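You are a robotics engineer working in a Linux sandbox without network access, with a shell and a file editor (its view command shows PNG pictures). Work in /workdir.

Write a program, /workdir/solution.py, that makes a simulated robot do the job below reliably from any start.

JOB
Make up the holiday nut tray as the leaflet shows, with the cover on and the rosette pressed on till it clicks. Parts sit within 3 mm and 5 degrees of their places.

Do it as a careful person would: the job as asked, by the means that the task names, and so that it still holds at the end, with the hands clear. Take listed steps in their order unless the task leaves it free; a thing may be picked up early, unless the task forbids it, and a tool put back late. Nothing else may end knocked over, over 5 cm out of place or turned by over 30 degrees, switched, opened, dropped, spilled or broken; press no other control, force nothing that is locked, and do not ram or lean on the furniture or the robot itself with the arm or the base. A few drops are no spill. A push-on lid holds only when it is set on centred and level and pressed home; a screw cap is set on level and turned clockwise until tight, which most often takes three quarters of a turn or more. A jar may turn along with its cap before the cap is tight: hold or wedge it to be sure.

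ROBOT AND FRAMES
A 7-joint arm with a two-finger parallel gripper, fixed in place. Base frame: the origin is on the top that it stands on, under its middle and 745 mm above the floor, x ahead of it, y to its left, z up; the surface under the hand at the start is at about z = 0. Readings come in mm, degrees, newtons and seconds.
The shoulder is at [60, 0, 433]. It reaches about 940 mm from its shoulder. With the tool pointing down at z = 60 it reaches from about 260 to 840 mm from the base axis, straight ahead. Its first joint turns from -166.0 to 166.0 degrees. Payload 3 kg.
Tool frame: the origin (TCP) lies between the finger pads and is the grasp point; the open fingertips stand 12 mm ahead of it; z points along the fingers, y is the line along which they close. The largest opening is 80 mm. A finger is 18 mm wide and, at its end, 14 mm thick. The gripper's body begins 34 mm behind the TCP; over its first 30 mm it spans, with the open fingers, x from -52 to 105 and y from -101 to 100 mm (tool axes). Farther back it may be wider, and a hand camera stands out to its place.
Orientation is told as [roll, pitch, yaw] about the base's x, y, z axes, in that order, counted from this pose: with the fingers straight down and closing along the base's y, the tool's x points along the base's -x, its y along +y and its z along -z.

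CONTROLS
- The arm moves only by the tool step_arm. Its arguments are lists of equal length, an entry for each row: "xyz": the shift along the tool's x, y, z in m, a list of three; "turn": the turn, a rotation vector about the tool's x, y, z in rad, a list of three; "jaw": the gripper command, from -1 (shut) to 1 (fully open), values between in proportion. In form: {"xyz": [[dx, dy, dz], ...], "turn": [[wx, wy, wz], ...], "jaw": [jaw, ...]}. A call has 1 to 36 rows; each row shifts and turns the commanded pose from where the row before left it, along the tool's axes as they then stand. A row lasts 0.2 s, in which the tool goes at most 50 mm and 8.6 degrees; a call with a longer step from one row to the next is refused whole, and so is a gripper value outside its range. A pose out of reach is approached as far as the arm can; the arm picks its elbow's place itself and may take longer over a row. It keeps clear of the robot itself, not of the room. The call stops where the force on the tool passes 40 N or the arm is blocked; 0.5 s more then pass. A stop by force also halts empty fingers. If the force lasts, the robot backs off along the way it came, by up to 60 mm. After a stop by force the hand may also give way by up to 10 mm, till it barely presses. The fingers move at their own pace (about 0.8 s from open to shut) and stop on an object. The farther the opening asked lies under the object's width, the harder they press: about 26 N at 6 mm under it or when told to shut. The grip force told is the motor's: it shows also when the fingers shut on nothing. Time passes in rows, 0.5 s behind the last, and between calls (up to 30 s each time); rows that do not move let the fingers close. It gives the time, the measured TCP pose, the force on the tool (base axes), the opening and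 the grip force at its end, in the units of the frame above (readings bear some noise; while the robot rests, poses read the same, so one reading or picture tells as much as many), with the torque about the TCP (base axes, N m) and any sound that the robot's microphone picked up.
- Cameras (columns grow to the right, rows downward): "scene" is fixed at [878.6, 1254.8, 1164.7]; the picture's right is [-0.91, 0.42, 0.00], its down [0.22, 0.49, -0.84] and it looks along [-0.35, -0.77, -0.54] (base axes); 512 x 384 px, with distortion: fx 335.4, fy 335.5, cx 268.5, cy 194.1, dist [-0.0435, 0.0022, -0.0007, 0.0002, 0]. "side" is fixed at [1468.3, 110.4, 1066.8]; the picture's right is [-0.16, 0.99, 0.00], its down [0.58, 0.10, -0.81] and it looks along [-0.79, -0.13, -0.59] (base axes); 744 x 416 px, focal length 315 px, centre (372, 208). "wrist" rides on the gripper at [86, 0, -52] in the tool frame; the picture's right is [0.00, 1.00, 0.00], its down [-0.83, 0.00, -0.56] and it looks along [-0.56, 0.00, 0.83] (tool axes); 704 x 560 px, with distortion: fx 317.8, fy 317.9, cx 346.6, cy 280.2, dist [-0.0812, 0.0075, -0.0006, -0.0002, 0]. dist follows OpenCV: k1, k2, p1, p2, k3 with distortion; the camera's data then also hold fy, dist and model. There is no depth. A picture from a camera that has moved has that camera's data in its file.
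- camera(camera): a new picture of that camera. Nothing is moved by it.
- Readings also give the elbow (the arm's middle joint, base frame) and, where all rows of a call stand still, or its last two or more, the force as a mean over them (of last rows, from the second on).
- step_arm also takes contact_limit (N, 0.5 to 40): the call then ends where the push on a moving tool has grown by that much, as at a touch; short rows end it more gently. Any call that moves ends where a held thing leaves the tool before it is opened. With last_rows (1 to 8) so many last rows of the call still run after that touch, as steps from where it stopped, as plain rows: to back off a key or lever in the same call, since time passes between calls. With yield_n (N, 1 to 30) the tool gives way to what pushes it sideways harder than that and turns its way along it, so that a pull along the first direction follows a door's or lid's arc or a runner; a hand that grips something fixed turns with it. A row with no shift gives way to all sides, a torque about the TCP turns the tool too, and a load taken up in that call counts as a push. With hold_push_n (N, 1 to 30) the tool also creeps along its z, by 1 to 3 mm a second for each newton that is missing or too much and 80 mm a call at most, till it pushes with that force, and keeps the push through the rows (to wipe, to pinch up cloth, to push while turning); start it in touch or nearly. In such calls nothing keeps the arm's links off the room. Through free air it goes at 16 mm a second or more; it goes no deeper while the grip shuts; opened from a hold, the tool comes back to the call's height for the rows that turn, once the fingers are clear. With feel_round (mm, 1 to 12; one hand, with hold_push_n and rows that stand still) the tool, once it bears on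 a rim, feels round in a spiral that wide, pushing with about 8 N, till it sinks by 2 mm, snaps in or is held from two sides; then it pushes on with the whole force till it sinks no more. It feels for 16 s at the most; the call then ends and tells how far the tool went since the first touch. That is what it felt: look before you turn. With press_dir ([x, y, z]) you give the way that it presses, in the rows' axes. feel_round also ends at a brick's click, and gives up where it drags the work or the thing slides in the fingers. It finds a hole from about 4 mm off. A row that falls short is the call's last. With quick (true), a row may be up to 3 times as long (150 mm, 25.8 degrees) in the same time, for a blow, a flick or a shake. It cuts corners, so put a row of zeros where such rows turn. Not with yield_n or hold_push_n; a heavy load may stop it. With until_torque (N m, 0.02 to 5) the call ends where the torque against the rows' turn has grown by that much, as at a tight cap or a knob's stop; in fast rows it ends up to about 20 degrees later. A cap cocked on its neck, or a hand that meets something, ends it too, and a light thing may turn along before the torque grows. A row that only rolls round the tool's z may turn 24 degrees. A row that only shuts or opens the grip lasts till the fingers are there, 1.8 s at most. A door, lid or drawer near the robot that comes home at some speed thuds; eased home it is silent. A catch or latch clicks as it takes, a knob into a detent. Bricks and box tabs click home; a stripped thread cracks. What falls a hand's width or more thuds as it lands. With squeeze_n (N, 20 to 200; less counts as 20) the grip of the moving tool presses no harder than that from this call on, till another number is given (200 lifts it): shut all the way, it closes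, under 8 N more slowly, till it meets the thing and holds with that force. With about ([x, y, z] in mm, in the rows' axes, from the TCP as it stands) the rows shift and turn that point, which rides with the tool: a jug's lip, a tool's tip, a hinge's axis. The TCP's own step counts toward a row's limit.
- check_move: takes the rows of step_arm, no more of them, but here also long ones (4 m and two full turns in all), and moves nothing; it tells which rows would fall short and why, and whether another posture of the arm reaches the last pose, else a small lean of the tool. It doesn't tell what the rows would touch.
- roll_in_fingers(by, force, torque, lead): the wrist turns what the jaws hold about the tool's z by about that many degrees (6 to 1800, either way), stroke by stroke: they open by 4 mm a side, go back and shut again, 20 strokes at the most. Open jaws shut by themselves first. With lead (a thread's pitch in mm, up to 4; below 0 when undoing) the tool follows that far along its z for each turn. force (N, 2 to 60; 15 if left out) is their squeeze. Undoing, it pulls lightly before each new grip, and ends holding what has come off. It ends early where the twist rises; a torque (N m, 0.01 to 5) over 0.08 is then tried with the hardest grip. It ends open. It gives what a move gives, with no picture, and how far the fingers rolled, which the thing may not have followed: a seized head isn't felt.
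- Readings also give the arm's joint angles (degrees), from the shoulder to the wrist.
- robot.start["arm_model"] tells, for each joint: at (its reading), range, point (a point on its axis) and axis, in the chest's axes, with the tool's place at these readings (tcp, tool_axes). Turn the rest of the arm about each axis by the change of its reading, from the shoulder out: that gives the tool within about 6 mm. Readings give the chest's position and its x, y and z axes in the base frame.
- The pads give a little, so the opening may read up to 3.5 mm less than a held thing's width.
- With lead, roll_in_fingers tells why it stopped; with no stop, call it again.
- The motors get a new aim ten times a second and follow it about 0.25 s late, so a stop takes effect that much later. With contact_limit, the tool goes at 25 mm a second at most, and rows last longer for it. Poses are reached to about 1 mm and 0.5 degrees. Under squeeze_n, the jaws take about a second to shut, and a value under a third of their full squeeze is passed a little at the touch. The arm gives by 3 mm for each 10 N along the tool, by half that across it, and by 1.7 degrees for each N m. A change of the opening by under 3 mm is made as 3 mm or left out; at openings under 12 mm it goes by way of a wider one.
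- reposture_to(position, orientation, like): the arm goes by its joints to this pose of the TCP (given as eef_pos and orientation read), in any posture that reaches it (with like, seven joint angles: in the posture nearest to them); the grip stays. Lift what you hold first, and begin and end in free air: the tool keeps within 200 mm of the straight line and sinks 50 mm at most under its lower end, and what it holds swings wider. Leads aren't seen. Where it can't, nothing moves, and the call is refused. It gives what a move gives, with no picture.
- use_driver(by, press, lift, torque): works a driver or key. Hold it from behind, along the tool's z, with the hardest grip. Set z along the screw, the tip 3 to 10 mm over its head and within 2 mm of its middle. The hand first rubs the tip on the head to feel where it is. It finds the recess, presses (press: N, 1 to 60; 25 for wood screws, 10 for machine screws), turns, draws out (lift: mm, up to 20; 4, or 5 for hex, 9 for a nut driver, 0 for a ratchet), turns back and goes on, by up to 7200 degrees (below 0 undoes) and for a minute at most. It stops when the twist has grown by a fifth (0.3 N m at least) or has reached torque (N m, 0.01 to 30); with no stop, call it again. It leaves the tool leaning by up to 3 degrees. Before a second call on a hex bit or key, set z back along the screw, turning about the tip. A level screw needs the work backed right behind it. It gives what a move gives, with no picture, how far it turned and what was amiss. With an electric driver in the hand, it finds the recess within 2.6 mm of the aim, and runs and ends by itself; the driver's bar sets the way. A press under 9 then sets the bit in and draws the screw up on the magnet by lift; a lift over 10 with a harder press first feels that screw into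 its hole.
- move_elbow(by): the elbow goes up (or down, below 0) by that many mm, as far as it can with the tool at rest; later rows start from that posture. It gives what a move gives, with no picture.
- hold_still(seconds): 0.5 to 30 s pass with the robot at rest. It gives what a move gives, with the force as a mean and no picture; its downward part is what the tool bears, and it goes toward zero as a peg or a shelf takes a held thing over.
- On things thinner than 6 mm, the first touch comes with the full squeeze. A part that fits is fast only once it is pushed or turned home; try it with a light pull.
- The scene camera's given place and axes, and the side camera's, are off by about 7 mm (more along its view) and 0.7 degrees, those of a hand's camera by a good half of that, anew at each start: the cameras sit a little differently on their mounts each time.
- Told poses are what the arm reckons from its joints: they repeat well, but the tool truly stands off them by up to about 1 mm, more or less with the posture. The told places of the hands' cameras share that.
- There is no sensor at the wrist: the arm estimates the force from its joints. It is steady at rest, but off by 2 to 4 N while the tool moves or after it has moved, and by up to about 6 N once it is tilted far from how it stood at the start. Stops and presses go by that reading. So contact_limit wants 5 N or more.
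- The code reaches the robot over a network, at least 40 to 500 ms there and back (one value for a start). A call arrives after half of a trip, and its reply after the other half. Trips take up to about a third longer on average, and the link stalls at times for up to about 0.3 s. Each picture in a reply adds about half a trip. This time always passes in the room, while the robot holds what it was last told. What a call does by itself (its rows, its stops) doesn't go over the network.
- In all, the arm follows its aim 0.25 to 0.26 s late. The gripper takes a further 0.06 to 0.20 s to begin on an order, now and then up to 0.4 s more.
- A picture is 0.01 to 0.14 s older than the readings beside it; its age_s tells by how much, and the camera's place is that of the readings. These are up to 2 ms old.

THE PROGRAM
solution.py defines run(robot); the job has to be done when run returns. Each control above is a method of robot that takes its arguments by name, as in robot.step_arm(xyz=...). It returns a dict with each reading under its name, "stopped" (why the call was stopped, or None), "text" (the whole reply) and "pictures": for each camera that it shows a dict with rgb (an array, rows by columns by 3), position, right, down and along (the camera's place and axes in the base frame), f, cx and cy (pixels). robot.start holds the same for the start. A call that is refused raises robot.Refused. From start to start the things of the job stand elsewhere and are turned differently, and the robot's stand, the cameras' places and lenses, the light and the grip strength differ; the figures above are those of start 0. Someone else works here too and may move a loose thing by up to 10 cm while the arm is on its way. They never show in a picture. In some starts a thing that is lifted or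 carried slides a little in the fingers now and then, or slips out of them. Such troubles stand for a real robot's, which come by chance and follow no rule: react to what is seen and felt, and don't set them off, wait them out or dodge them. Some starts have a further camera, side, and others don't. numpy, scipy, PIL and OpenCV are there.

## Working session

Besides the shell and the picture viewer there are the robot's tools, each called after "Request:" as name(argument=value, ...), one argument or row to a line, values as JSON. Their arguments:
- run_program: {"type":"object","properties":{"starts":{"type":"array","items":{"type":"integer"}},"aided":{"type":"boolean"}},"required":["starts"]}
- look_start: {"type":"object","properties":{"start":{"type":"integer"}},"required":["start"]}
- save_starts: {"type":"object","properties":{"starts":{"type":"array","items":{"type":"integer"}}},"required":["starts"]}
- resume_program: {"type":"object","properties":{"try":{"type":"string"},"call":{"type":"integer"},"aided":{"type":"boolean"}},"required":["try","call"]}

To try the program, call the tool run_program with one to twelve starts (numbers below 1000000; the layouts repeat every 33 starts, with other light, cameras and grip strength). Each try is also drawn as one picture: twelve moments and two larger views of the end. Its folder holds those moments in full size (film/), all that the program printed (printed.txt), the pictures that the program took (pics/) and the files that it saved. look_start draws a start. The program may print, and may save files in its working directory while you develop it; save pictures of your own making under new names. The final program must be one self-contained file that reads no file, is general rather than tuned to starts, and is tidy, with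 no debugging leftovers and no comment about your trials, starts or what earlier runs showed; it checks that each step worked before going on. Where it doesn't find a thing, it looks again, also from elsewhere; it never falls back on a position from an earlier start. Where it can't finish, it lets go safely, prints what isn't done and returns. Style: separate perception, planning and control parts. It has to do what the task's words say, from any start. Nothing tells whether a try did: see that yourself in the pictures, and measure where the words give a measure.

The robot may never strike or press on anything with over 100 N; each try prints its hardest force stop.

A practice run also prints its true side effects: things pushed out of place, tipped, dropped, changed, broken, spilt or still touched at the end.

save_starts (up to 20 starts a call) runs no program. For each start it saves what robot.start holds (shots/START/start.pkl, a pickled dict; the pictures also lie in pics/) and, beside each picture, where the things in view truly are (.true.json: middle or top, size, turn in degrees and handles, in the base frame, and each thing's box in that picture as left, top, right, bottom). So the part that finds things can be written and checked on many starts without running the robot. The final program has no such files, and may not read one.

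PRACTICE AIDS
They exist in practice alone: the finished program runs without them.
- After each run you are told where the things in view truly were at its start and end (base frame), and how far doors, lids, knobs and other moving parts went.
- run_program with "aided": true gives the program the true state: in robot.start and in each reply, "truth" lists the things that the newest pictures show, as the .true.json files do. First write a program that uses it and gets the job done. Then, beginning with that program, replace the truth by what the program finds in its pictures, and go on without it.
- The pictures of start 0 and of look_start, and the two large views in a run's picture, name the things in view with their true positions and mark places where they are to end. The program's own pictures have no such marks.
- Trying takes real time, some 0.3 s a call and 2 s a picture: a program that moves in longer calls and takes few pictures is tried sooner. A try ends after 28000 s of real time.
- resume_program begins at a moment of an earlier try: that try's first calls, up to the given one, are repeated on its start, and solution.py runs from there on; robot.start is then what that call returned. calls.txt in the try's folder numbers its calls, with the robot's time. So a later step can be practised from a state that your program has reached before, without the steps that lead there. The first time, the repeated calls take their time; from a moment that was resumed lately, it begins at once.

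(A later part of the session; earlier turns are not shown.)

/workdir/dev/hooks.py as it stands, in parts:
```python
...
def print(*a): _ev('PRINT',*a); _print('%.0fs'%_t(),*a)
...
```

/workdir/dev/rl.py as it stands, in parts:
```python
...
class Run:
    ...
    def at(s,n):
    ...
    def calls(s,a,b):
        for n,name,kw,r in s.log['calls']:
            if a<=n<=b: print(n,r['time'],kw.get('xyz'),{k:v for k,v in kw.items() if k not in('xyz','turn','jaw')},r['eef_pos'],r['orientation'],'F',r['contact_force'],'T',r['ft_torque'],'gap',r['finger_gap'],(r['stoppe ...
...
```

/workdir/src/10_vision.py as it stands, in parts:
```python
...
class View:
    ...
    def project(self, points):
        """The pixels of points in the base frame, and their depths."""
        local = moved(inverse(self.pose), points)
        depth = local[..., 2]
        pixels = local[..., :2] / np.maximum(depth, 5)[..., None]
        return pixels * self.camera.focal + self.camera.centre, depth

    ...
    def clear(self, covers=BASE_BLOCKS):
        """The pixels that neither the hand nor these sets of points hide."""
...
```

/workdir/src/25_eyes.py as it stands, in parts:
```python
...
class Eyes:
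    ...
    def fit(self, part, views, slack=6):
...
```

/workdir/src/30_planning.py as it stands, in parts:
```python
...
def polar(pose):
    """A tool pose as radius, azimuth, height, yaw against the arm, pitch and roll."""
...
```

```bash
cd /workdir && ./mk && W=190 ./ev 020_start65 228 250; echo; W=190 ./ev 020_start40 230 300; echo; W=190 ./ev 020_start34 555 600; cd dev; python3 - <<'E'
from rl import *
Run('020_start65').calls(147,155)
print()
Run('020_start40').calls(146,160)
E
```

```text
2238 lines
 236.5 #149 hand red cup q0.71 [0.76,0.66] slid [-0.6,-0.5,0.1,-0.1,0.1,0] doubt [0.4,0.3,0.3,0.6,0.2,0] err[-0.5,-0.5,0.1] tilt 0.2/0 gap 44.5
 236.5 #149 fit tray q0.95 [0.95] shown0.43 moved [-0.1,-0.1,0.3,0,0,0.2] err[0.2,0.1,0.3] tilt 0.0/0 dyaw 0.4
 241.1 #152 stop row 8: contact [452.5,-345.8,51.9] F [1.7,-0.8,2] gap 44.5
 243.3 #153 stop row 1: the force on the tool passed its limit at 40 N (the readings are from af [452.4,-345.6,51.7] F [2.5,-1.1,1.5] gap 54.7
 247.5 #157 fit tray q0.97 [0.97] shown0.49 moved [0.8,0.1,0,0,0,-0.2] err[-0.5,0,0.2] tilt 0.0/0 dyaw 0.2
 247.5 #157 SITS red cup 1.4 q0.95 [0.94,0.95] shown1.00 [-1.3,-0.8,0.2,0,0.2,0] err[-0.1,0,0.4] tilt 0.2/0
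 247.5 #158 plan blue cup cost20 [656,-24,44,44,1,1] -> [477,-47,51,47,0,0] 72

 230.5 #135 POSTURE True [5,0,0,125,0,55,-9] [77,0,-72,125,1,55,-9]
 230.5 #136 plan short divider cost20 [383,-41,30,41,0,0] -> [316,-12,35,100,0,0] 16
 234.3 #139 fit short divider q0.86 [0.98,0.94,0.67] shown0.71 moved [1.1,1.7,-0.6,-0.3,-0.1,-0.4] err[0.1,0.8,-0.8] tilt 0.7/0 dyaw -0.0
 234.3 #139 fit rosette q0.00 [0] shown0.00 moved [0,0,0.7,-0.1,0,0] err[-0.5,-1,0] tilt 0.0/0
 234.3 #140 plan short divider cost11 [382,-40,29,40,-1,0] -> [316,-12,35,100,0,0] 16
 249.5 #147 hand short divider q0.79 [0.82,0.89,0.67] slid [0.6,0.6,0.1,0.3,0,0.2] doubt [0.1,0.1,1,0.3,0.1,0.1] err[-0.5,0.9,-0.9] tilt 0.5/1 dyaw 0.1 gap 2.5
 249.5 #147 fit tray q0.91 [0.91] shown0.74 moved [0.7,-1.2,1,0,0,0] err[-1.3,-0.1,0.1] tilt 0.0/0 dyaw 0.1
 251.2 #149 stop row 8: contact [370,-67.1,60.2] F [1.6,-0.4,1.1] gap 2.5
 254.8 #151 stop row 4: contact [370.1,-67.4,58.6] F [1,0.5,-0.4] gap 2.5
 256.4 #151 PRINT Step 4: the short divider caught on the way into its place.
 259.9 #155 hand short divider q0.74 [0.82,0,0.67] slid [-0.5,0.7,0.1,0,0,0.3] doubt [0.1,0.1,0.9,0.5,0.1,0.1] err[-0.1,-0.2,-0.6] tilt 0.2/1 dyaw 0.2 gap 2.5
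 259.9 #155 fit tray q0.90 [0.9] shown0.75 moved [0,0.1,0.1,0,0,0] err[-1.3,0,0.2] tilt 0.0/0 dyaw 0.1
 267.2 #160 stop row 11: contact [371.8,-65.2,35.9] F [2.9,0.2,-0.4] gap 2.5
 276.6 #165 fit tray q0.95 [0.95] shown0.87 moved [-0.2,1,-1.2,0,0,0] err[-1.6,1,-1] tilt 0.0/0 dyaw 0.1
 276.6 #165 SITS short divider 0.8 q0.96 [0.96] shown0.73 [0.1,0,-0.2,0,-0.4,0] err[-0.6,1,-1.2] tilt 0.4/0 dyaw 0.1
 279.8 #167 POSTURE True [73,0,-73,125,39,0,-50] [68,0,-67,125,40,1,-51]
 282.6 #168 POSTURE True [0,0,0,125,0,55,-11] [66,0,-65,125,0,55,-12]
 282.6 #169 plan red cup cost31 [351,55,48,5,20,1] -> [216,-1,52,-21,20,0] 72
 293.3 #172 fit red cup q0.95 [0.95,0.95] shown0.92 moved [0.4,-2,-0.6,-0.8,-0.8,0] err[-1.1,-0.9,0] tilt 0.0/0
 293.3 #173 plan red cup cost31 [350,55,47,5,20,0] -> [216,-1,52,-21,20,0] 72

 565.3 #340 hand red cup q0.88 [0.89,0.87] slid [-0.3,-0.2,0.7,-0.2,0.1,0] doubt [0.3,0.3,0.2,0.6,0.2,0] err[0.1,0,-0.2] tilt 0.3/0 gap 44.6
 565.3 #340 fit tray q0.95 [0.95] shown0.19 moved [-0.1,-0.5,0.5,0,0,0.1] err[0.1,1.3,0.3] tilt 0.0/0 dyaw -0.0
 565.3 #340 recognise tray False 1 [387,-270.1,17.7] err[0,0.9,-0.3] tilt 0.0/0 dyaw -0.1
 565.3 #340 PRINT The tray is not where it was; looking for it.
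 576.2 #349 fit tray q0.80 [0.8] shown1.71 moved [0.1,-0.1,-0.2,0,0,0] err[0.4,0.8,-0.2] tilt 0.0/0 dyaw -0.1
 576.2 #349 recognise tray True 3 [387.4,-270.2,17.8] err[0.4,0.8,-0.2] tilt 0.0/0 dyaw -0.1
 581.1 #352 hand red cup q0.91 [0.95,0.86] slid [0,0.5,-0.2,0.5,0.1,0] doubt [0.3,0.3,0.2,0.5,0.2,0] err[0,0.7,0.3] tilt 0.9/0 gap 44.6
 581.1 #352 fit tray q0.92 [0.92] shown0.19 moved [-0.9,-0.5,0.2,0,0,0] err[1.3,1.3,0] tilt 0.0/0 dyaw -0.1
 581.1 #352 recognise tray False 1 [387.4,-270.2,17.8] err[0.4,0.8,-0.2] tilt 0.0/0 dyaw -0.1
 581.1 #352 PRINT The tray is not where it was; looking for it.
 593.1 #361 fit tray q0.79 [0.79] shown1.70 moved [0.2,0,-0.3,0,0,0] err[0.3,0.8,-0.3] tilt 0.0/0 dyaw -0.1
 593.1 #361 recognise tray True 3 [387.3,-270.2,17.7] err[0.3,0.8,-0.3] tilt 0.0/0 dyaw -0.1
 596.5 #364 hand red cup q0.78 [0.8,0.76] slid [-0.7,-0.1,0,0,0,0] doubt [0.4,0.2,0.2,0.5,0.2,0] err[-0.2,0.6,0.5] tilt 0.1/0 gap 44.6
 596.5 #364 fit tray q0.83 [0.83] shown0.39 moved [-0.1,0,0.7,0,0,0] err[0.4,0.8,0.5] tilt 0.0/0 dyaw -0.1
 599.7 #367 hand red cup q0.92 [0.93,0.9] slid [-0.4,-0.1,0,0.2,0,0] doubt [0.3,0.2,0.2,0.5,0.2,0] err[0.8,0.8,0.3] tilt 0.3/1 gap 44.6
 599.7 #367 fit tray q0.71 [0.71] shown0.29 moved [0,0.1,-0.1,0,0,0] err[0.4,0.7,0.3] tilt 0.0/0 dyaw -0.1
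148 236.5 17 {} [451.4, -346.1, 99.7] [0.3, 0.1, 0.4] F [3.3, 0.2, -1.2] T [0.17, 0.34, -0.03] gap 44.5  
150 238.4 4 {'contact_limit': 8} [452.8, -345.9, 79.6] [0.3, 0.1, 0.4] F [1.9, 1.5, 0.8] T [-0.08, 0.09, 0.23] gap 44.5  
151 241.1 10 {'contact_limit': 7} [452.6, -346.1, 56.8] [0.3, 0.1, 0.4] F [1.6, 0.0, 2.1] T [0.04, 0.14, 0.22] gap 44.5  
152 243.3 9 {'contact_limit': 7} [452.5, -345.8, 51.9] [0.3, 0.1, 0.4] F [1.7, -0.8, 2.0] T [0.16, 0.17, 0.2] gap 44.5 stopped in row 8: the force on the tool changed by as much a 
153 244.2 1 {} [452.4, -345.6, 51.7] [0.3, 0.2, 0.4] F [2.5, -1.1, 1.5] T [0.07, 0.09, 0.12] gap 54.7 stopped in row 1: the force on the tool passed its limit at  
154 246.0 6 {} [453.0, -346.4, 102.6] [0.3, 0.1, 0.4] F [1.9, -0.9, -1.4] T [0.15, 0.05, -0.12] gap 55.4  

146 249.5 15 {} [369.1, -65.1, 83.6] [0.1, 0.2, 87.9] F [1.0, -0.2, -0.6] T [-0.01, 0.14, -0.05] gap 2.5  
148 251.2 3 {'contact_limit': 8} [370.5, -66.8, 72.6] [-0.1, 3.4, 88.3] F [0.8, 1.0, -0.6] T [-0.1, 0.07, 0.15] gap 2.5  
149 253.4 8 {'contact_limit': 10} [370.0, -67.1, 60.2] [0.0, 3.7, 88.3] F [1.6, -0.4, 1.1] T [0.18, 0.04, 0.01] gap 2.5 stopped in row 8: the force on the tool changed by as much a 
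150 254.8 4 {} [369.7, -67.0, 60.5] [0.0, 3.8, 87.8] F [0.9, -10.5, 1.5] T [-0.15, 0.07, -0.06] gap 2.5  
151 256.4 8 {'contact_limit': 12} [370.1, -67.4, 58.6] [-0.1, 2.0, 87.9] F [1.0, 0.5, -0.4] T [-0.02, 0.14, 0.04] gap 2.5 stopped in row 4: the force on the tool changed by as much a 
152 258.2 6 {} [369.9, -67.5, 113.1] [0.0, 2.0, 87.8] F [1.4, 1.5, -0.8] T [-0.16, 0.36, 0.1] gap 2.5  
154 259.9 4 {} [370.6, -65.7, 84.8] [0.2, 0.1, 87.9] F [2.2, -0.3, -0.9] T [0.11, 0.33, -0.09] gap 2.5  
156 261.6 3 {'contact_limit': 8} [370.4, -66.4, 73.1] [0.0, 3.5, 88.1] F [2.8, 0.0, 0.2] T [-0.03, 0.4, 0.13] gap 2.5  
157 263.9 8 {'contact_limit': 10} [370.6, -66.1, 55.7] [-0.1, 3.4, 87.7] F [3.4, -0.2, 0.0] T [0.15, -0.05, 0.05] gap 2.5  
158 265.4 4 {} [370.9, -63.4, 55.6] [-0.1, 3.6, 87.7] F [2.2, -2.6, 0.6] T [0.09, -0.13, 0.1] gap 2.5  
159 267.2 6 {'contact_limit': 12} [371.6, -65.3, 44.1] [-0.1, 0.2, 88.0] F [5.5, -0.9, 0.5] T [0.12, 0.17, -0.08] gap 2.5  
160 270.1 11 {'contact_limit': 9} [371.8, -65.2, 35.9] [-0.1, 0.6, 88.0] F [2.9, 0.2, -0.4] T [-0.08, 0.19, 0.03] gap 2.5 stopped in row 11: the force on the tool changed by as much  
```

```bash
cd /workdir && cat src/10_vision.py
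```

```text
# =============================================================================
# Perception: pictures, colours and fitting a shape's edges to them
# =============================================================================

MARGIN = 48                         # pixels added round a picture when its lens is straightened


def ramp(values, low, high):
    return np.clip((values - low) / (high - low), 0, 1).astype(np.float32)


def told_pose(picture):
    """The camera's pose as the robot reckons it."""
    axes = np.transpose([picture["right"], picture["down"], picture["along"]])
    pose = shift(*picture["position"])
    pose[:3, :3] = Rotation.from_matrix(axes).as_matrix()
    return pose


def colour_cast(rgb):
    """The camera's tint, from the bright and nearly grey pixels of a picture."""
    pixels = np.log(cv2.resize(rgb, None, fx=0.2, fy=0.2, interpolation=cv2.INTER_AREA) + 6.0)
    pixels = pixels.reshape(-1, 3)
    tint = pixels - pixels[:, [1]]
    usable = (pixels[:, 1] > np.log(70)) & (pixels.max(axis=1) < np.log(245))
    cast = np.array([0.02, 0.0, -0.04])
    for width in (0.14, 0.10, 0.07, 0.05):
        grey = usable & (length(tint - cast) < width)
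        if grey.any():
            cast = np.median(tint[grey], axis=0)
    return cast


class Camera:
    """The wrist camera's lens, tint and seat on the hand."""

    def __init__(self, picture, tool):
        self.seat = inverse(tool) @ told_pose(picture)
        self.correction = np.eye(4)             # its true pose in the frame of its told pose
        self.calibrated = False
        self.cast = colour_cast(picture["rgb"])
        height, width = picture["rgb"].shape[:2]
        self.focal = float(picture["f"])
        self.centre = np.array([picture["cx"], picture["cy"]]) + MARGIN
        lens = np.array([[picture["f"], 0, picture["cx"]],
                         [0, picture.get("fy", picture["f"]), picture["cy"]], [0, 0, 1]])
        straight = np.array([[self.focal, 0, self.centre[0]],
                             [0, self.focal, self.centre[1]], [0, 0, 1]])
        self.size = (width + 2 * MARGIN, height + 2 * MARGIN)
        self.source = cv2.initUndistortRectifyMap(lens, np.array(picture.get("dist", [0.0] * 5)),
                                                  None, straight, self.size, cv2.CV_32FC1)
        x, y = self.source
        self.covered = (x > 1) & (x < width - 2) & (y > 1) & (y < height - 2)

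    @property
    def mount(self):
        """Its true pose in the tool frame."""
        return self.seat @ self.correction


class View:
    """One picture of the wrist camera, freed of the lens's distortion."""

    def __init__(self, camera, picture, opening):
        self.camera, self.told, self.opening = camera, told_pose(picture), opening
        self.rgb = cv2.remap(np.ascontiguousarray(picture["rgb"]), *camera.source,
                             cv2.INTER_CUBIC, borderMode=cv2.BORDER_REPLICATE)
        self.smooth = cv2.GaussianBlur(self.rgb.astype(np.float32), (0, 0), 0.7)
        self.maps = {}

    @property
    def pose(self):
        return self.told @ self.camera.correction

    @property
    def tool(self):
        return self.told @ inverse(self.camera.seat)

    def project(self, points):
        """The pixels of points in the base frame, and their depths."""
        local = moved(inverse(self.pose), points)
        depth = local[..., 2]
        pixels = local[..., :2] / np.maximum(depth, 5)[..., None]
        return pixels * self.camera.focal + self.camera.centre, depth

    def paint(self, mask, points, value, grow):
        """Fills the outline of these points, grown by some pixels, in a mask."""
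        pixels, depth = self.project(points)
        if np.any(depth > 5):
            hull = cv2.convexHull(np.round(pixels).astype(np.int32))
            cv2.fillConvexPoly(mask, hull, value)
            cv2.polylines(mask, [hull], True, value, 2 * grow + 1)

    def clear(self, covers=BASE_BLOCKS):
        """The pixels that neither the hand nor these sets of points hide."""
        mask = self.camera.covered.astype(np.uint8)
        boxes = hand_boxes(self.opening)[:8]
        for box in boxes:
            self.paint(mask, moved(self.tool, box_corners([box])), 0,
                       3 if self.camera.calibrated else 26)
        for points in covers:
            self.paint(mask, points[self.project(points)[1] > 5], 0, 2)
        return mask

    def colour(self, name):
        """How much each pixel looks like the named colour, from 0 to 1."""
        if not self.maps:
            logs = np.log(np.maximum(self.smooth, 0) + 6) - self.camera.cast.astype(np.float32)
            self.maps = {"r": logs[..., 0] - logs[..., 1], "b": logs[..., 2] - logs[..., 1],
                         "light": logs.mean(axis=2)}
        if name not in self.maps:
            self.maps[name] = COLOURS[name](self.maps["r"], self.maps["b"], self.maps["light"])
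        return self.maps[name]


def darker(light, size):
    """By how much each pixel is darker than the light surfaces near it."""
    small = cv2.resize(light, None, fx=0.25, fy=0.25, interpolation=cv2.INTER_AREA)
    window = np.ones((size // 4, size // 4), np.uint8)
    small = cv2.blur(cv2.morphologyEx(small, cv2.MORPH_CLOSE, window), window.shape)
    return cv2.resize(small, light.shape[::-1]) - light


# Each takes log(red / green), log(blue / green) and the log of the brightness.
COLOURS = {
    "red": lambda r, b, light: ramp(r - np.abs(b) * np.where(b < 0, 1.1, 0.8), 0.16, 0.48),
    "blue": lambda r, b, light: ramp(b - r, 0.14, 0.42) * ramp(b, 0.06, 0.2) * ramp(r, 0.14, 0.02),
    "green": lambda r, b, light: ramp(-r, 0.04, 0.24) * ramp(b, 0.1, -0.04) * ramp(b - r, -0.2, 0),
    "purple": lambda r, b, light: ramp(b, 0.1, 0.34) * ramp(r, 0.04, 0.18) * ramp(b - r, -0.25, -0.05),
    "gold": lambda r, b, light: ramp(-b, 0.3, 0.56) * ramp(r + b, 0.0, -0.2),
    "brown": lambda r, b, light: (ramp(r - b, 0.06, 0.26) * ramp(r + 0.8 * b, -0.06, 0.04)
                                  * ramp(r, 0.62, 0.45) * ramp(darker(light, 100), 0.1, 0.45)),
    "white": lambda r, b, light: ramp(darker(light, 120), 0.75, 0.25) * ramp(np.hypot(r, b), 0.24, 0.13),
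    "cream": lambda r, b, light: ramp(r - b, 0.015, 0.05) * ramp(r - b, 0.22, 0.14) * ramp(light, 4, 4.4),
    "glass": lambda r, b, light: cv2.GaussianBlur(6 * (b - r), (0, 0), 1.0),
}


def sample(image, pixels):
    pixels = pixels.astype(np.float32)
    return cv2.remap(image, pixels[..., 0], pixels[..., 1], cv2.INTER_LINEAR)


class Edges:
    """Points along a shape's edges. One shows where just one of its two faces is in sight.

    The roughness tells how far the real outline strays from them.
    """

    def __init__(self, groups, roughness=0.0):
        self.roughness = roughness
        self.point, self.along, self.outward, self.face, self.other_face = (
            np.concatenate(column) for column in zip(*groups))


def edge(start, end, face, other_face, spacing, outward=None):
    count = max(1, round(length(end - start) / spacing))
    points = start + ((np.arange(count) + 0.5) / count)[:, None] * (end - start)
    outward = face + other_face if outward is None else outward
    return (points, *(np.tile(vector, (count, 1))
                      for vector in (unit(end - start), outward, face, other_face)))


def swept(loops, spacing, hollow=False):
    """The edges of a solid given by anticlockwise loops of corners, from its foot up.

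    The loops of a hollow solid go on over its top and down its inside.
    """
    loops = np.array(loops, float)
    above, ahead = np.roll(loops, -1, axis=0), np.roll(loops, -1, axis=1)
    faces = unit(np.cross(ahead - loops, above - loops))
    below = np.roll(faces, 1, axis=0)
    if not hollow:
        faces[-1], below[0] = UP, -UP
    groups = []
    for level, corner in np.ndindex(loops.shape[:2]):
        here = level, corner
        groups.append(edge(loops[here], ahead[here], faces[here], below[here], spacing))
        if not hollow and level < len(loops) - 1:
            groups.append(edge(loops[here], above[here], faces[here],
                               faces[level, corner - 1], spacing))
    return groups


def lathed(profile, spacing, count=40):
    return swept([ring(radius, z, count) for radius, z in profile], spacing)


def mouth(radius, middle, count=40):
    """The edge of a round opening in a top face."""
    loop = ring(radius, 0, count)
    return [edge(loop[i - 1] + middle, loop[i] + middle, UP, 0 * UP, 100, -loop[i]) for i in range(count)]


def line_loop(loop, spacing):
    """A line that shows from all sides."""
    loop = np.array(loop, float)
    groups = []
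    for start, end in zip(np.roll(loop, 1, axis=0), loop):
        outward = np.cross(unit(end - start), UP)
        groups.append(edge(start, end, UP, -UP, spacing, outward + UP / 7))
    return groups


class Matches:
    """Where a picture shows the edges of a posed shape, across each edge in pixels."""

    def __init__(self, view, clear, edges, pose, colour, reach):
        sight = moved(inverse(pose), view.pose[:3, 3]) - edges.point
        shows = ((sight * edges.face).sum(axis=1) > 0) != ((sight * edges.other_face).sum(axis=1) > 0)
        points = moved(pose, edges.point[shows])
        pixels, depth = view.project(points)
        along = view.project(points + edges.along[shows] @ pose[:3, :3].T)[0] - pixels
        outward = view.project(points + unit(edges.outward[shows]) @ pose[:3, :3].T)[0] - pixels
        normal = unit(along[:, ::-1] * [1, -1])
        normal *= np.sign((normal * outward).sum(axis=1))[:, None]
        seen = (depth > 20) & (length(along) * depth > 0.25 * view.camera.focal)
        if seen.any():
            probes = pixels[:, None] + np.array([-3, 3])[:, None] * normal[:, None]
            seen &= sample(clear, probes).min(axis=1) > 0
        self.share = seen.sum() / max(1, shows.sum())
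        self.points, self.pixels, self.normal = points[seen], pixels[seen], normal[seen]
        self.offset = self.strength = np.zeros(seen.sum())
        self.gradient = np.zeros((seen.sum(), 3))
        self.blur = 1.0
        if seen.any():
            self.gradient = np.stack([((view.project(self.points + 0.1 * axis)[0] - self.pixels)
                                       * self.normal).sum(axis=1) / 0.1 for axis in np.eye(3)], 1)
            scale = view.camera.focal / depth[seen].mean()
            self.blur += edges.roughness * scale
            self.search(view, clear, colour, max(1.5 + self.blur, reach * scale), scale)

    def search(self, view, clear, colour, reach, scale):
        """Finds where the colour ends, then the steepest change of the picture next to that.

        With no colour any change counts; "rim" stands for a thin gold line behind glass.
        """
        steps = np.arange(-np.ceil(reach) - 4, np.ceil(reach) + 4.1, 0.5)
        lines = self.pixels[:, None] + steps[:, None] * self.normal[:, None]
        rgb = sample(view.smooth, lines)
        sharp = length(ndimage.gaussian_filter1d(rgb, 1.5, axis=1, order=1))
        if colour is None:
            mark = 18 * sharp / (length(rgb) + 30)
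        elif colour == "rim":
            width = max(2.5, 1.8 * scale)
            tint = sample(view.colour("glass"), lines)
            sharp = ndimage.gaussian_filter1d(tint, width, axis=1, order=2, truncate=6) * width ** 2
            mark = 2.5 * (sharp - width * np.abs(ndimage.gaussian_filter1d(tint, width, axis=1, order=1)))
        else:
            mark = -7 * ndimage.gaussian_filter1d(sample(view.colour(colour), lines), 2, axis=1, order=1)
        mark[:, :8] = mark[:, -8:] = 0
        mark *= ndimage.minimum_filter1d(sample(clear, lines), 7, axis=1)
        best = (np.tanh(1.5 * mark) * np.exp(-0.5 * (steps / reach) ** 2)).argmax(axis=1)
        rows = np.arange(len(best))
        self.strength = ramp(mark[rows, best], 0.08, 0.3)
        best = np.clip(best, 4, len(steps) - 5)
        best += sharp[rows[:, None], best[:, None] + np.arange(-3, 4)].argmax(axis=1) - 3
        before, peak, after = (sharp[rows, best + i] for i in (-1, 0, 1))
        bend = np.minimum(before - 2 * peak + after, -1e-6)
        self.offset = steps[best] + 0.5 * np.clip(0.5 * (before - after) / bend, -1, 1)

    def slopes(self, frame):
        """How the edges move in the picture for each mm and degree that they move in a frame."""
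        gradient = self.gradient @ frame[:3, :3]
        return np.hstack([gradient, np.radians(np.cross(moved(inverse(frame), self.points), gradient))])

    def hits(self):
        """For each edge point, how clearly the picture has an edge right there."""
        slack = 0.2 + self.blur + 0.35 * length(self.gradient)
        return self.strength * (np.abs(self.offset) < slack)


def motion(step):
    return shift(*step[:3]) @ turn(*step[3:])


def motion_of(pose):
    return np.r_[pose[:3, 3], turn_vector(pose)]


def robust_step(slopes, offsets, strength, prior, spread):
    """The step that explains most of the offsets, and how closely it is known."""
    step = np.zeros(len(spread))
    scale = max(0.7, np.sqrt(np.average(offsets ** 2, weights=strength + 1e-6)))
    for shrink in (1.5, 1, 0.7, 0.5, 0.35, 0.35):
        misses = (offsets - slopes @ step) / max(0.7, scale * shrink)
        weights = 0.5 * strength / (1 + misses ** 2) ** 2
        normal = slopes.T @ (slopes * weights[:, None]) + np.diag(1 / spread ** 2)
        step = np.linalg.solve(normal, slopes.T @ (weights * offsets) + prior / spread ** 2)
    return step, np.sqrt(np.diag(np.linalg.inv(normal)))


class Fit:
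    """A shape's pose fitted to pictures, with how much of it they show and bear out.

    The shape is a list of (edges, colour inside them). The spread tells by how many mm
    and degrees, along and about its own axes, the pose may be off the given one.
    """

    def __init__(self, shape, pose, sights, spread, reaches=(6, 3, 1.5, 0.5), pivot=0.0):
        anchor = pose @ shift(z=pivot)
        self.pose, self.doubt = pose, np.array(spread, float)
        for reach in reaches:
            frame = self.pose @ shift(z=pivot)
            found = self.match(shape, sights, reach)
            if not any(len(m.points) for m in found):
                break
            step, self.doubt = robust_step(
                np.vstack([m.slopes(frame) / m.blur for m in found]),
                np.concatenate([m.offset / m.blur for m in found]),
                np.concatenate([m.strength for m in found]), motion_of(inverse(frame) @ anchor),
                np.array(spread, float))
            self.pose = frame @ motion(step) @ shift(z=-pivot)
        self.found = self.match(shape, sights, 0.5)
        hits = [np.concatenate([m.hits() for m in self.found[i::len(shape)]] + [[]])
                for i in range(len(shape))]
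        self.scores = [h.sum() / (len(h) + 2) for h in hits]
        self.quality = np.mean([score for score, h in zip(self.scores, hits) if len(h) > 3] or 0)
        self.shown = sum(m.share for m in self.found) / len(shape)

    def match(self, shape, sights, reach):
        return [Matches(view, clear, edges, self.pose, colour, reach)
                for view, clear in sights for edges, colour in shape]
```

```bash
cd /workdir && cat src/20_detect.py
```

```text
# =============================================================================
# Perception: how the parts look, and finding them
# =============================================================================

FRAME_TOP = 34.0                    # the top of the tray's wooden frame
FRAME = Edges(swept([corners(TRAY_OUTSIDE, TRAY_FLOOR), corners(TRAY_OUTSIDE, FRAME_TOP),
                     corners(TRAY_INSIDE, FRAME_TOP), corners(TRAY_INSIDE, TRAY_FLOOR)], 3, True))
KNOB = Edges(lathed([(KNOB_RADIUS, COVER_HEIGHT), (KNOB_RADIUS, KNOB_TOP)], 1.5, 24))
PIVOT = {"tray": 25.0, "divider": 11.0, "cup": 30.0, "cover": 50.0, "rosette": 12.0}
MARBLE_TINT = (-0.01, 0.0, 0.012)
GOOD_FIT = {"tray": 0.55, "divider": 0.5, "cup": 0.55, "cover": 0.55, "rosette": 0.55}


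@functools.cache
def looks(kind, variety, seated=False):
    """A part's edges, each set with the colour that lies inside it.

    Down on the tray the foot of a part is hidden or lost in shadow, and is left out.
    """
    if kind == "tray":
        return [(FRAME, "brown")]
    if kind == "divider":
        half = (DIVIDER_LENGTH[variety] / 2, DIVIDER_THICKNESS / 2)
        box = [corners(half, 0), corners(half, DIVIDER_HEIGHT)]
        lengthwise = [e for e in swept(box, 3) if abs(e[1][0, 0]) > 0.5]
        if seated:
            return [(Edges(e for e in lengthwise if e[0][0, 2] > 1), "gold")]
        return [(Edges(lengthwise), "gold"),
                *((Edges(e for e in swept(box, 0.8) if side * e[0][:, 0].mean() > 1), "gold")
                  for side in (1, -1))]
    if kind == "cup":
        wall = [e for e in lathed(CUP_PROFILE, 4) if not seated or e[0][:, 2].min() > 22.5]
        return [(Edges(wall), None if variety == "white" else variety),
                (Edges(mouth(CUP_MOUTH, CUP_HEIGHT * UP)), variety)]
    if kind == "cover":
        box = Edges(swept([corners(COVER_HALF, 0), corners(COVER_HALF, COVER_HEIGHT)], 3))
        rim = Edges(line_loop(corners(COVER_HALF, 2.6), 3))
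        return [(KNOB, "gold"), (box, "glass")] + ([] if seated else [(rim, "rim")])
    return [(Edges(lathed(ROSETTE_PROFILE, 3, 64), 0.6), "red")]


def full_tray_looks(tray, cups):
    """The frame and the cups' mouths, which show through the cover's glass without their colours."""
    middles = [moved(inverse(tray.pose) @ cup.pose, CUP_HEIGHT * UP) for cup in cups]
    outline = swept([corners(TRAY_OUTSIDE, TRAY_FLOOR), corners(TRAY_OUTSIDE, FRAME_TOP)], 3)
    mouths = [e for middle in middles for e in mouth(CUP_MOUTH, middle, 24)]
    return [(Edges(outline), None), (Edges(mouths), None)]


def fit_part(part, pose, sights, slack, lean=None, sink=None, shape=None):
    """Fits a part that may be off this pose by slack (mm), lean (degrees) and sink (mm)."""
    lean = {"tray": 0.05, "divider": 3, "cover": 1}.get(part.kind, 12) if lean is None else lean
    sink = (0.7 if part.kind == "tray" else 6) if sink is None else sink
    spread = [slack, slack, sink, lean, lean, 0.01 if part.is_round else slack / 1.5]
    reaches = [reach for reach in (14, 10, 7, 5, 3.5) if reach <= slack] + [2.5, 1.5, 0.5]
    return Fit(shape or looks(part.kind, part.variety), pose, sights, spread, reaches, PIVOT[part.kind])


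def showing(sights, point, border=0):
    """Those of the sights that have this point in their picture."""
    chosen = []
    for view, clear in sights:
        pixel, depth = view.project(point)
        if depth > 20 and np.all((pixel > -border) & (pixel < np.add(view.camera.size, border))):
            chosen.append((view, clear))
    return chosen


class Mosaic:
    """Pictures laid over each other on a level plane, as if seen from above."""

    def __init__(self, sights, area, z, cell):
        self.origin, self.cell, self.z = np.array(area[0], float), cell, z
        x, y = np.meshgrid(*(np.arange(low, high, cell, dtype=np.float32) for low, high in zip(*area)))
        points = np.dstack([x, y, np.full_like(x, z)])
        self.layers = []
        for view, clear in sights:
            pixels, depth = view.project(points)
            steepness = (view.pose[2, 3] - z) / length(points - view.pose[:3, 3])
            weight = sample(clear, pixels) * (depth > 20) * ramp(steepness, 0.3, 0.9)
            self.layers.append((view, pixels.astype(np.float32), weight))
        self.weight = sum(weight for _, _, weight in self.layers)

    def colour(self, name):
        total = sum(weight * sample(view.colour(name), pixels) for view, pixels, weight in self.layers)
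        return (total / (self.weight + 0.02)).astype(np.float32)

    def peaks(self, name, pattern, size, yaws, least, count):
        """The level poses at which a pattern of the named colour shows best.

        The pattern gives, for points (x, y), zones with the weight that the colour has in each.
        """
        image = self.colour(name)
        steps = np.arange(-(size // self.cell), size // self.cell + 1) * self.cell
        grid = np.dstack([*np.meshgrid(steps, steps), np.zeros((len(steps),) * 2)])
        best, best_yaw = np.full(image.shape, -9, np.float32), np.zeros(image.shape)
        for yaw in yaws:
            local = moved(turn(z=-yaw), grid)
            kernel = sum(weight * zone / zone.sum() for zone, weight in pattern(local[..., 0], local[..., 1]))
            score = cv2.filter2D(image, -1, kernel.astype(np.float32), borderType=cv2.BORDER_CONSTANT)
            best_yaw[score > best] = yaw
            best = np.maximum(best, score)
        tops = np.argwhere((best == ndimage.maximum_filter(best, int(25 / self.cell))) & (best > least))
        tops = sorted(map(tuple, tops), key=lambda top: -best[top])[:count]
        return [shift(*(self.origin + self.cell * np.array(top[::-1]))) @ turn(z=best_yaw[top])
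                for top in tops]


def between(values, low, high):
    return (values >= low) & (values < high)


def frame_pattern(x, y):
    out = np.maximum(abs(x) - TRAY_OUTSIDE[0], abs(y) - TRAY_OUTSIDE[1])
    sides = [between(out, -11, 2) & side for side in (x > 85, x < -85, y > 75, y < -75)]
    return [(side, 0.25) for side in sides] + [(between(out, -45, -22), -0.8), (between(out, 12, 28), -0.5)]


def strip_pattern(x, y):
    along = abs(x) < DIVIDER_LENGTH["short"] / 2 + 4
    return [(along & (abs(y) < 3), 1), (along & between(abs(y), 17, 22), -0.5)]


def cup_pattern(x, y):
    radius = np.hypot(x, y)
    return [(between(radius, 19.5, 24.5), 1), (radius < 16, -1)]


def spot_pattern(size):
    return lambda x, y: [(np.hypot(x, y) < 0.85 * size, 1), (between(np.hypot(x, y), size + 7, size + 16), -1)]


def cover_fits(cover, spot, sights):
    """The cover round a knob seen at this spot, turned as its glass shows."""
    knob = Fit([(KNOB, "gold")], spot, sights, [8, 8, 6, 0.1, 0.1, 0.01], (8, 5, 3, 1.5, 0.5), KNOB_TOP)
    if knob.quality < 0.5:
        return []
    outline = looks("cover", "")[1:]

    def support(yaw):
        found = [Matches(view, clear, edges, knob.pose @ turn(z=yaw), colour, 2.5)
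                 for view, clear in sights for edges, colour in outline]
        return sum((m.strength * (np.abs(m.offset) < 2.5 * length(m.gradient))).sum() for m in found)

    yaw = max(range(0, 180, 3), key=support)
    return [fit_part(cover, knob.pose @ turn(z=yaw + quarter), sights, 4) for quarter in (0, 90)]


def divider_fit(spot, sights):
    """The divider along a gold strip seen at this spot, long or short as its ends show."""
    line = Fit(looks("divider", "short")[:1], spot, sights, [0.01, 10, 1, 1, 1, 6],
               (10, 7, 5, 3.5, 2.5, 1.5), PIVOT["divider"]).pose
    steps = np.arange(-160.0, 161.0)
    points = moved(line, np.c_[steps, 0 * steps, 0 * steps + 17])
    gold, seen = np.zeros((2, len(steps)))
    for view, clear in sights:
        pixels, depth = view.project(points[None])
        weight = (sample(clear, pixels) * (depth > 20) / depth ** 2)[0]
        gold += weight * sample(view.colour("gold"), pixels)[0]
        seen += weight
    gold /= np.maximum(seen, 1e-12)

    def contrast(choice):
        beyond = np.abs(steps - choice[1]) - DIVIDER_LENGTH[choice[0]] / 2
        return (gold[between(beyond, -20, 0)].mean() - gold[between(beyond, 0, 12)].mean())

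    variety, offset = max(itertools.product(DIVIDER_LENGTH, range(-45, 46)), key=contrast)
    return variety, fit_part(Part("divider", variety, line), line @ shift(offset), sights, 3, 0.5, 0.5)


def candidates(kind, varieties, sights, area, floor=BOARD_TOP):
    """Fits of parts of this kind that stand on a floor of about this height, the surest first."""
    if kind == "divider":
        mosaic = Mosaic(sights, area, floor + 12, 3)
        tries = [("", spot) for spot in mosaic.peaks("gold", strip_pattern, 96, range(0, 180, 3), 0.2, 8)]
    elif kind == "cup":
        mosaic, floor = Mosaic(sights, area, floor + 35, 2), floor - 3
        tries = [(variety, spot) for variety in varieties
                 for spot in mosaic.peaks(variety, cup_pattern, 26, [0], 0.2, 12)]
    elif kind == "rosette":
        mosaic, floor = Mosaic(sights, area, floor + 9, 2), floor - 3
        tries = [("", spot) for spot in mosaic.peaks("red", spot_pattern(ROSETTE_RADIUS), 38, [0], 0.25, 5)]
    else:
        mosaic = Mosaic(sights, area, floor + 54, 2)
        tries = [("", spot) for spot in mosaic.peaks("gold", spot_pattern(KNOB_RADIUS), 26, [0], 0.3, 4)]
    found = []
    for variety, spot in tries:
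        pose = spot @ shift(z=floor)
        part = Part(kind, variety, pose)
        near = showing(sights, part.middle, 60 if kind == "divider" else 0)
        if kind == "cover":
            found += [("", fit) for fit in cover_fits(part, pose, near)]
        elif kind == "divider":
            found.append(divider_fit(pose, near))
        else:
            found.append((variety, fit_part(part, pose, near, 7)))
    return sorted((pair for pair in found if pair[0] in varieties), key=lambda pair: -pair[1].quality)


def fallen_fits(part, sights, area, is_free):
    """Fits of a round part that may lie any way up, and on top of others."""
    colour = {"white": "cream", "": "red"}.get(part.variety, part.variety)
    heights = part.height / 2 + np.array([5, 25, 45])
    middles = [spot[:3, 3] + z * UP for z in heights
               for spot in Mosaic(sights, area, z, 3).peaks(colour, spot_pattern(22), 39, [0], 0.2, 4)]
    turns = [turn(z=yaw) @ turn(y=lean) for lean, count in ((0, 1), (38, 6), (84, 10), (140, 6), (180, 1))
             for yaw in np.arange(count) * 360 / count]
    fits = []
    for middle in filter(is_free, middles):
        near = sorted(showing(sights, middle), key=lambda sight: length(sight[0].pose[:3, 3] - middle))
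        rough = [Fit(looks(part.kind, part.variety), shift(*middle) @ lie @ shift(z=-part.height / 2), near[:3],
                     [9, 9, 9, 14, 14, 0.01], (10, 6, 3.5), part.height / 2) for lie in turns]
        rough.sort(key=lambda fit: -fit.quality)
        fits += [fit_part(part, fit.pose, near[:4], 4) for fit in rough[:3]]
    return fits


def find_tray(sights, area):
    """The tray's pose, or None. Each picture is fitted alone: the camera's seat may be off."""
    tray, best, best_support = Part("tray", "", np.eye(4)), None, 0.45
    for spot in Mosaic(sights, area, 26, 4).peaks("brown", frame_pattern, 180, range(0, 180, 4), 0.15, 3):
        for pose in (spot, spot @ turn(z=90)):
            fits = [fit_part(tray, pose, [sight], 14, sink=0.3 if sight[0].camera.calibrated else 8)
                    for sight in showing(sights, pose[:3, 3], 80)]
            supports = [fit.shown * fit.quality ** 2 for fit in fits]
            if sum(supports) > best_support:
                best, best_support = fits[np.argmax(supports)].pose, sum(supports)
    return None if best is None else levelled(best)


def facing_leaflet(pose, leaflet):
    """The tray's pose or its half turn, so that its far row is the one toward the leaflet."""
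    away = pose[:3, 3] - SHOULDER if leaflet is None else leaflet[0][:3, 1]
    return pose if pose[:2, 1] @ away[:2] > 0 else pose @ turn(z=180)


def calibrate(camera, close, wide, tray):
    """Finds the camera's true seat from pictures of the tray taken from several sides.

    Fails, and changes nothing, where the close pictures do not agree on the tray's place.
    """
    views, before = close + wide, camera.correction
    masks = [view.clear() for view in views]
    spread = np.r_[[6] * 3, [0.8] * 3, 20, 20, 0.01, 0.01, 0.01, 5,
                   np.tile([0.4, 0.4, 0.4, 0.06, 0.06, 0.06], len(views))]
    for reach in (12, 8, 5, 3, 2, 1, 0.5):
        found = [Matches(view, mask, FRAME, tray.pose, "brown", reach)
                 for view, mask in zip(views, masks)]
        rows = []
        for i, (view, matches) in enumerate(zip(views, found)):
            row = np.zeros((len(matches.points), len(spread)))
            row[:, :6] = row[:, 12 + 6 * i:18 + 6 * i] = -matches.slopes(view.pose)
            row[:, 6:12] = matches.slopes(tray.pose)
            rows.append(row)
        prior = np.zeros(len(spread))
        prior[:6] = motion_of(inverse(camera.correction))
        step, _ = robust_step(np.vstack(rows), np.concatenate([m.offset for m in found]),
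                              np.concatenate([m.strength for m in found]), prior, spread)
        camera.correction = camera.correction @ motion(step[:6])
        tray.pose = tray.pose @ motion(step[6:12])
    camera.calibrated = sum(m.hits().sum() > 0.5 * max(50, len(m.points)) for m in found[:len(close)]) >= 3
    if not camera.calibrated:
        camera.correction = before
    return camera.calibrated


def balance_white(camera, views, tray):
    """Takes the camera's tint from the empty tray's marble."""
    marble = moved(tray.pose, np.vstack([rectangle((x, x), TRAY_FLOOR, 4) for x in (20, 35, 50)]))
    samples = []
    for view in views:
        pixels = view.project(marble[None])[0]
        rgb = sample(view.smooth, pixels)[sample(view.clear(), pixels) > 0]
        samples.append(rgb[rgb.max(axis=1) < 245])
    logs = np.log(np.vstack(samples) + 6)
    if len(logs) > 100:
        camera.cast = np.median(logs - logs[:, [1]], axis=0) - MARBLE_TINT


def raised_points(sights):
    """Points well above the table that two pictures agree on."""
    sift, marks, points = cv2.SIFT_create(1500), [], [np.zeros((0, 3))]
    for view, clear in sights:
        keys, codes = sift.detectAndCompute(cv2.cvtColor(view.rgb, cv2.COLOR_RGB2GRAY), clear)
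        if len(keys) > 10:
            slopes = (np.array([key.pt for key in keys]) - view.camera.centre) / view.camera.focal
            rays = unit(np.c_[slopes, np.ones(len(keys))]) @ view.pose[:3, :3].T
            marks.append((view.pose[:3, 3], rays, codes))
    for (eye, rays, codes), (other_eye, other_rays, other_codes) in itertools.combinations(marks, 2):
        pairs = [(best.queryIdx, best.trainIdx) for best, second
                 in cv2.BFMatcher().knnMatch(codes, other_codes, 2) if best.distance < 0.8 * second.distance]
        if pairs:
            a, b = rays[np.array(pairs)[:, 0]], other_rays[np.array(pairs)[:, 1]]
            cross, base = np.cross(a, b), other_eye - eye
            square = (cross ** 2).sum(axis=1) + 1e-9
            reach = (np.cross(base, b) * cross).sum(axis=1) / square
            good = (np.abs(unit(cross) @ base) < 3) & (square > 0.01) & between(reach, 80, 1000)
            points.append((eye + reach[:, None] * a)[good])
    points = np.vstack(points)
    return points[between(points[:, 2], 45, 300)]


def find_leaflet(sights):
    """The leaning sheet's pose (x along its foot, y up its face) and width, or None."""
    points = raised_points(sights)
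    if len(points) < 12:
        return None
    best, pose = np.zeros((0, 3)), None
    for yaw in np.arange(0, 360, 0.5):
        lean = turn(z=yaw) @ turn(x=90 - LEAFLET_LEAN)
        local = moved(inverse(lean), points)
        level = local[(np.abs(local[:, 2] - local[:, [2]]) < 4).sum(axis=1).argmax(), 2]
        on_sheet = local[np.abs(local[:, 2] - level) < 4]
        if len(on_sheet) > len(best):
            best, pose = on_sheet, lean
    if len(best) < 12:
        return None
    low, high = np.sort(best[:, 0])[[1, -2]]
    level = np.median(best[:, 2])
    foot = -level * np.tan(np.radians(LEAFLET_LEAN))
    width = max(LEAFLET_SIZE[0], 2 * LEAFLET_SIZE[0] - (high - low))
    return pose @ shift((low + high) / 2, foot, level), width
```

```bash
cd /workdir/dev && cat > /tmp/a.py <<'E'
from rl import *
R=Run('020_start34')
for n in (340,352):
    v,sc,ey=R.at(n); f=ey.fit(sc.tray,[v]); print(n,f.quality,f.shown,f.doubt)
R=Run('020_start35')
ims=[]
for n in R.v:
    if n>120: break
    v,sc,ey=R.at(n)
    px,d=v.project(np.array([88,246,30.]))
    if d>20 and 0<px[0]<800 and 0<px[1]<656:
        cl=v.clear(); print(n,np.round(polar(v.tool)),px.round(),round(d),cl[int(px[1]),int(px[0])])
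        im=v.rgb.copy(); im[cl==0]//=2
        cv2.circle(im,tuple(int(x) for x in px),40,(255,255,0),1); ims.append(cv2.resize(im,None,fx=.6,fy=.6))
while len(ims)%3: ims.append(0*ims[0])
cv2.imwrite('../pics/m.png',np.vstack([np.hstack(ims[i:i+3]) for i in range(0,len(ims),3)])[...,::-1])
E
rm -f ../pics/m.png; cp /tmp/a.py a.py; python3 a.py
```

```text
340 0.9489758222015819 0.19094488188976377 [0.44 0.63 0.61 0.05 0.05 0.11]
352 0.9223300970873787 0.19881889763779528 [0.09 0.65 0.62 0.05 0.05 0.13]Traceback (most recent call last):
  File "/workdir/dev/a.py", line 12, in <module>
    cl=v.clear(); print(n,np.round(polar(v.tool)),px.round(),round(d),cl[int(px[1]),int(px[0])])
                                                             ~~~~~^^^
TypeError: type numpy.ndarray doesn't define __round__ method
```

View /workdir/pics/m.png

```text
The path /workdir/pics/m.png does not exist. Please provide a valid path.
```

```bash
cd /workdir/dev && sed -i 's/round(d),/int(d),/' a.py && python3 a.py
```

```text
340 0.9489758222015819 0.19094488188976377 [0.44 0.63 0.61 0.05 0.05 0.11]
352 0.9223300970873787 0.19881889763779528 [0.09 0.65 0.62 0.05 0.05 0.13]
22 [400. -95. 400. 180.  10.   0.] [394. 552.] 684 0
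25 [400. -50. 399. 180.  10.   0.] [311. 528.] 653 1
28 [400.  -5. 400. 180.  10.  -0.] [264. 464.] 582 0
31 [399.  40. 399. 180.  10.  -0.] [292. 385.] 510 1
34 [400.  85. 399. 180.  10.   0.] [401. 348.] 481 1
37 [326. -13. 212. 184.  -8.   0.] [205. 451.] 443 0
40 [291. -37. 261. 122.  -8.  -0.] [542. 440.] 522 0
68 [399. -80. 400. 180.  10.   0.] [363. 549.] 679 0
71 [399. -35. 401. 180.  10.  -0.] [289. 509.] 634 1
74 [400.  10. 400. 180.  10.   0.] [261. 438.] 555 0
77 [401.  55. 401. 180.  10.   0.] [322. 367.] 495 1
80 [401. 100. 400. 180.  10.  -0.] [444. 353.] 486 1
102 [399. -65. 401. 180.  10.   0.] [336. 540.] 670 0
105 [400. -20. 401. 180.  10.   0.] [271. 489.] 607 1
108 [400.  25. 401. 180.  10.  -0.] [272. 410.] 532 1
111 [401.  70. 401. 180.  10.  -0.] [360. 351.] 486 1
114 [400. 115. 400. 180.  10.  -0.] [479. 369.] 497 1
```

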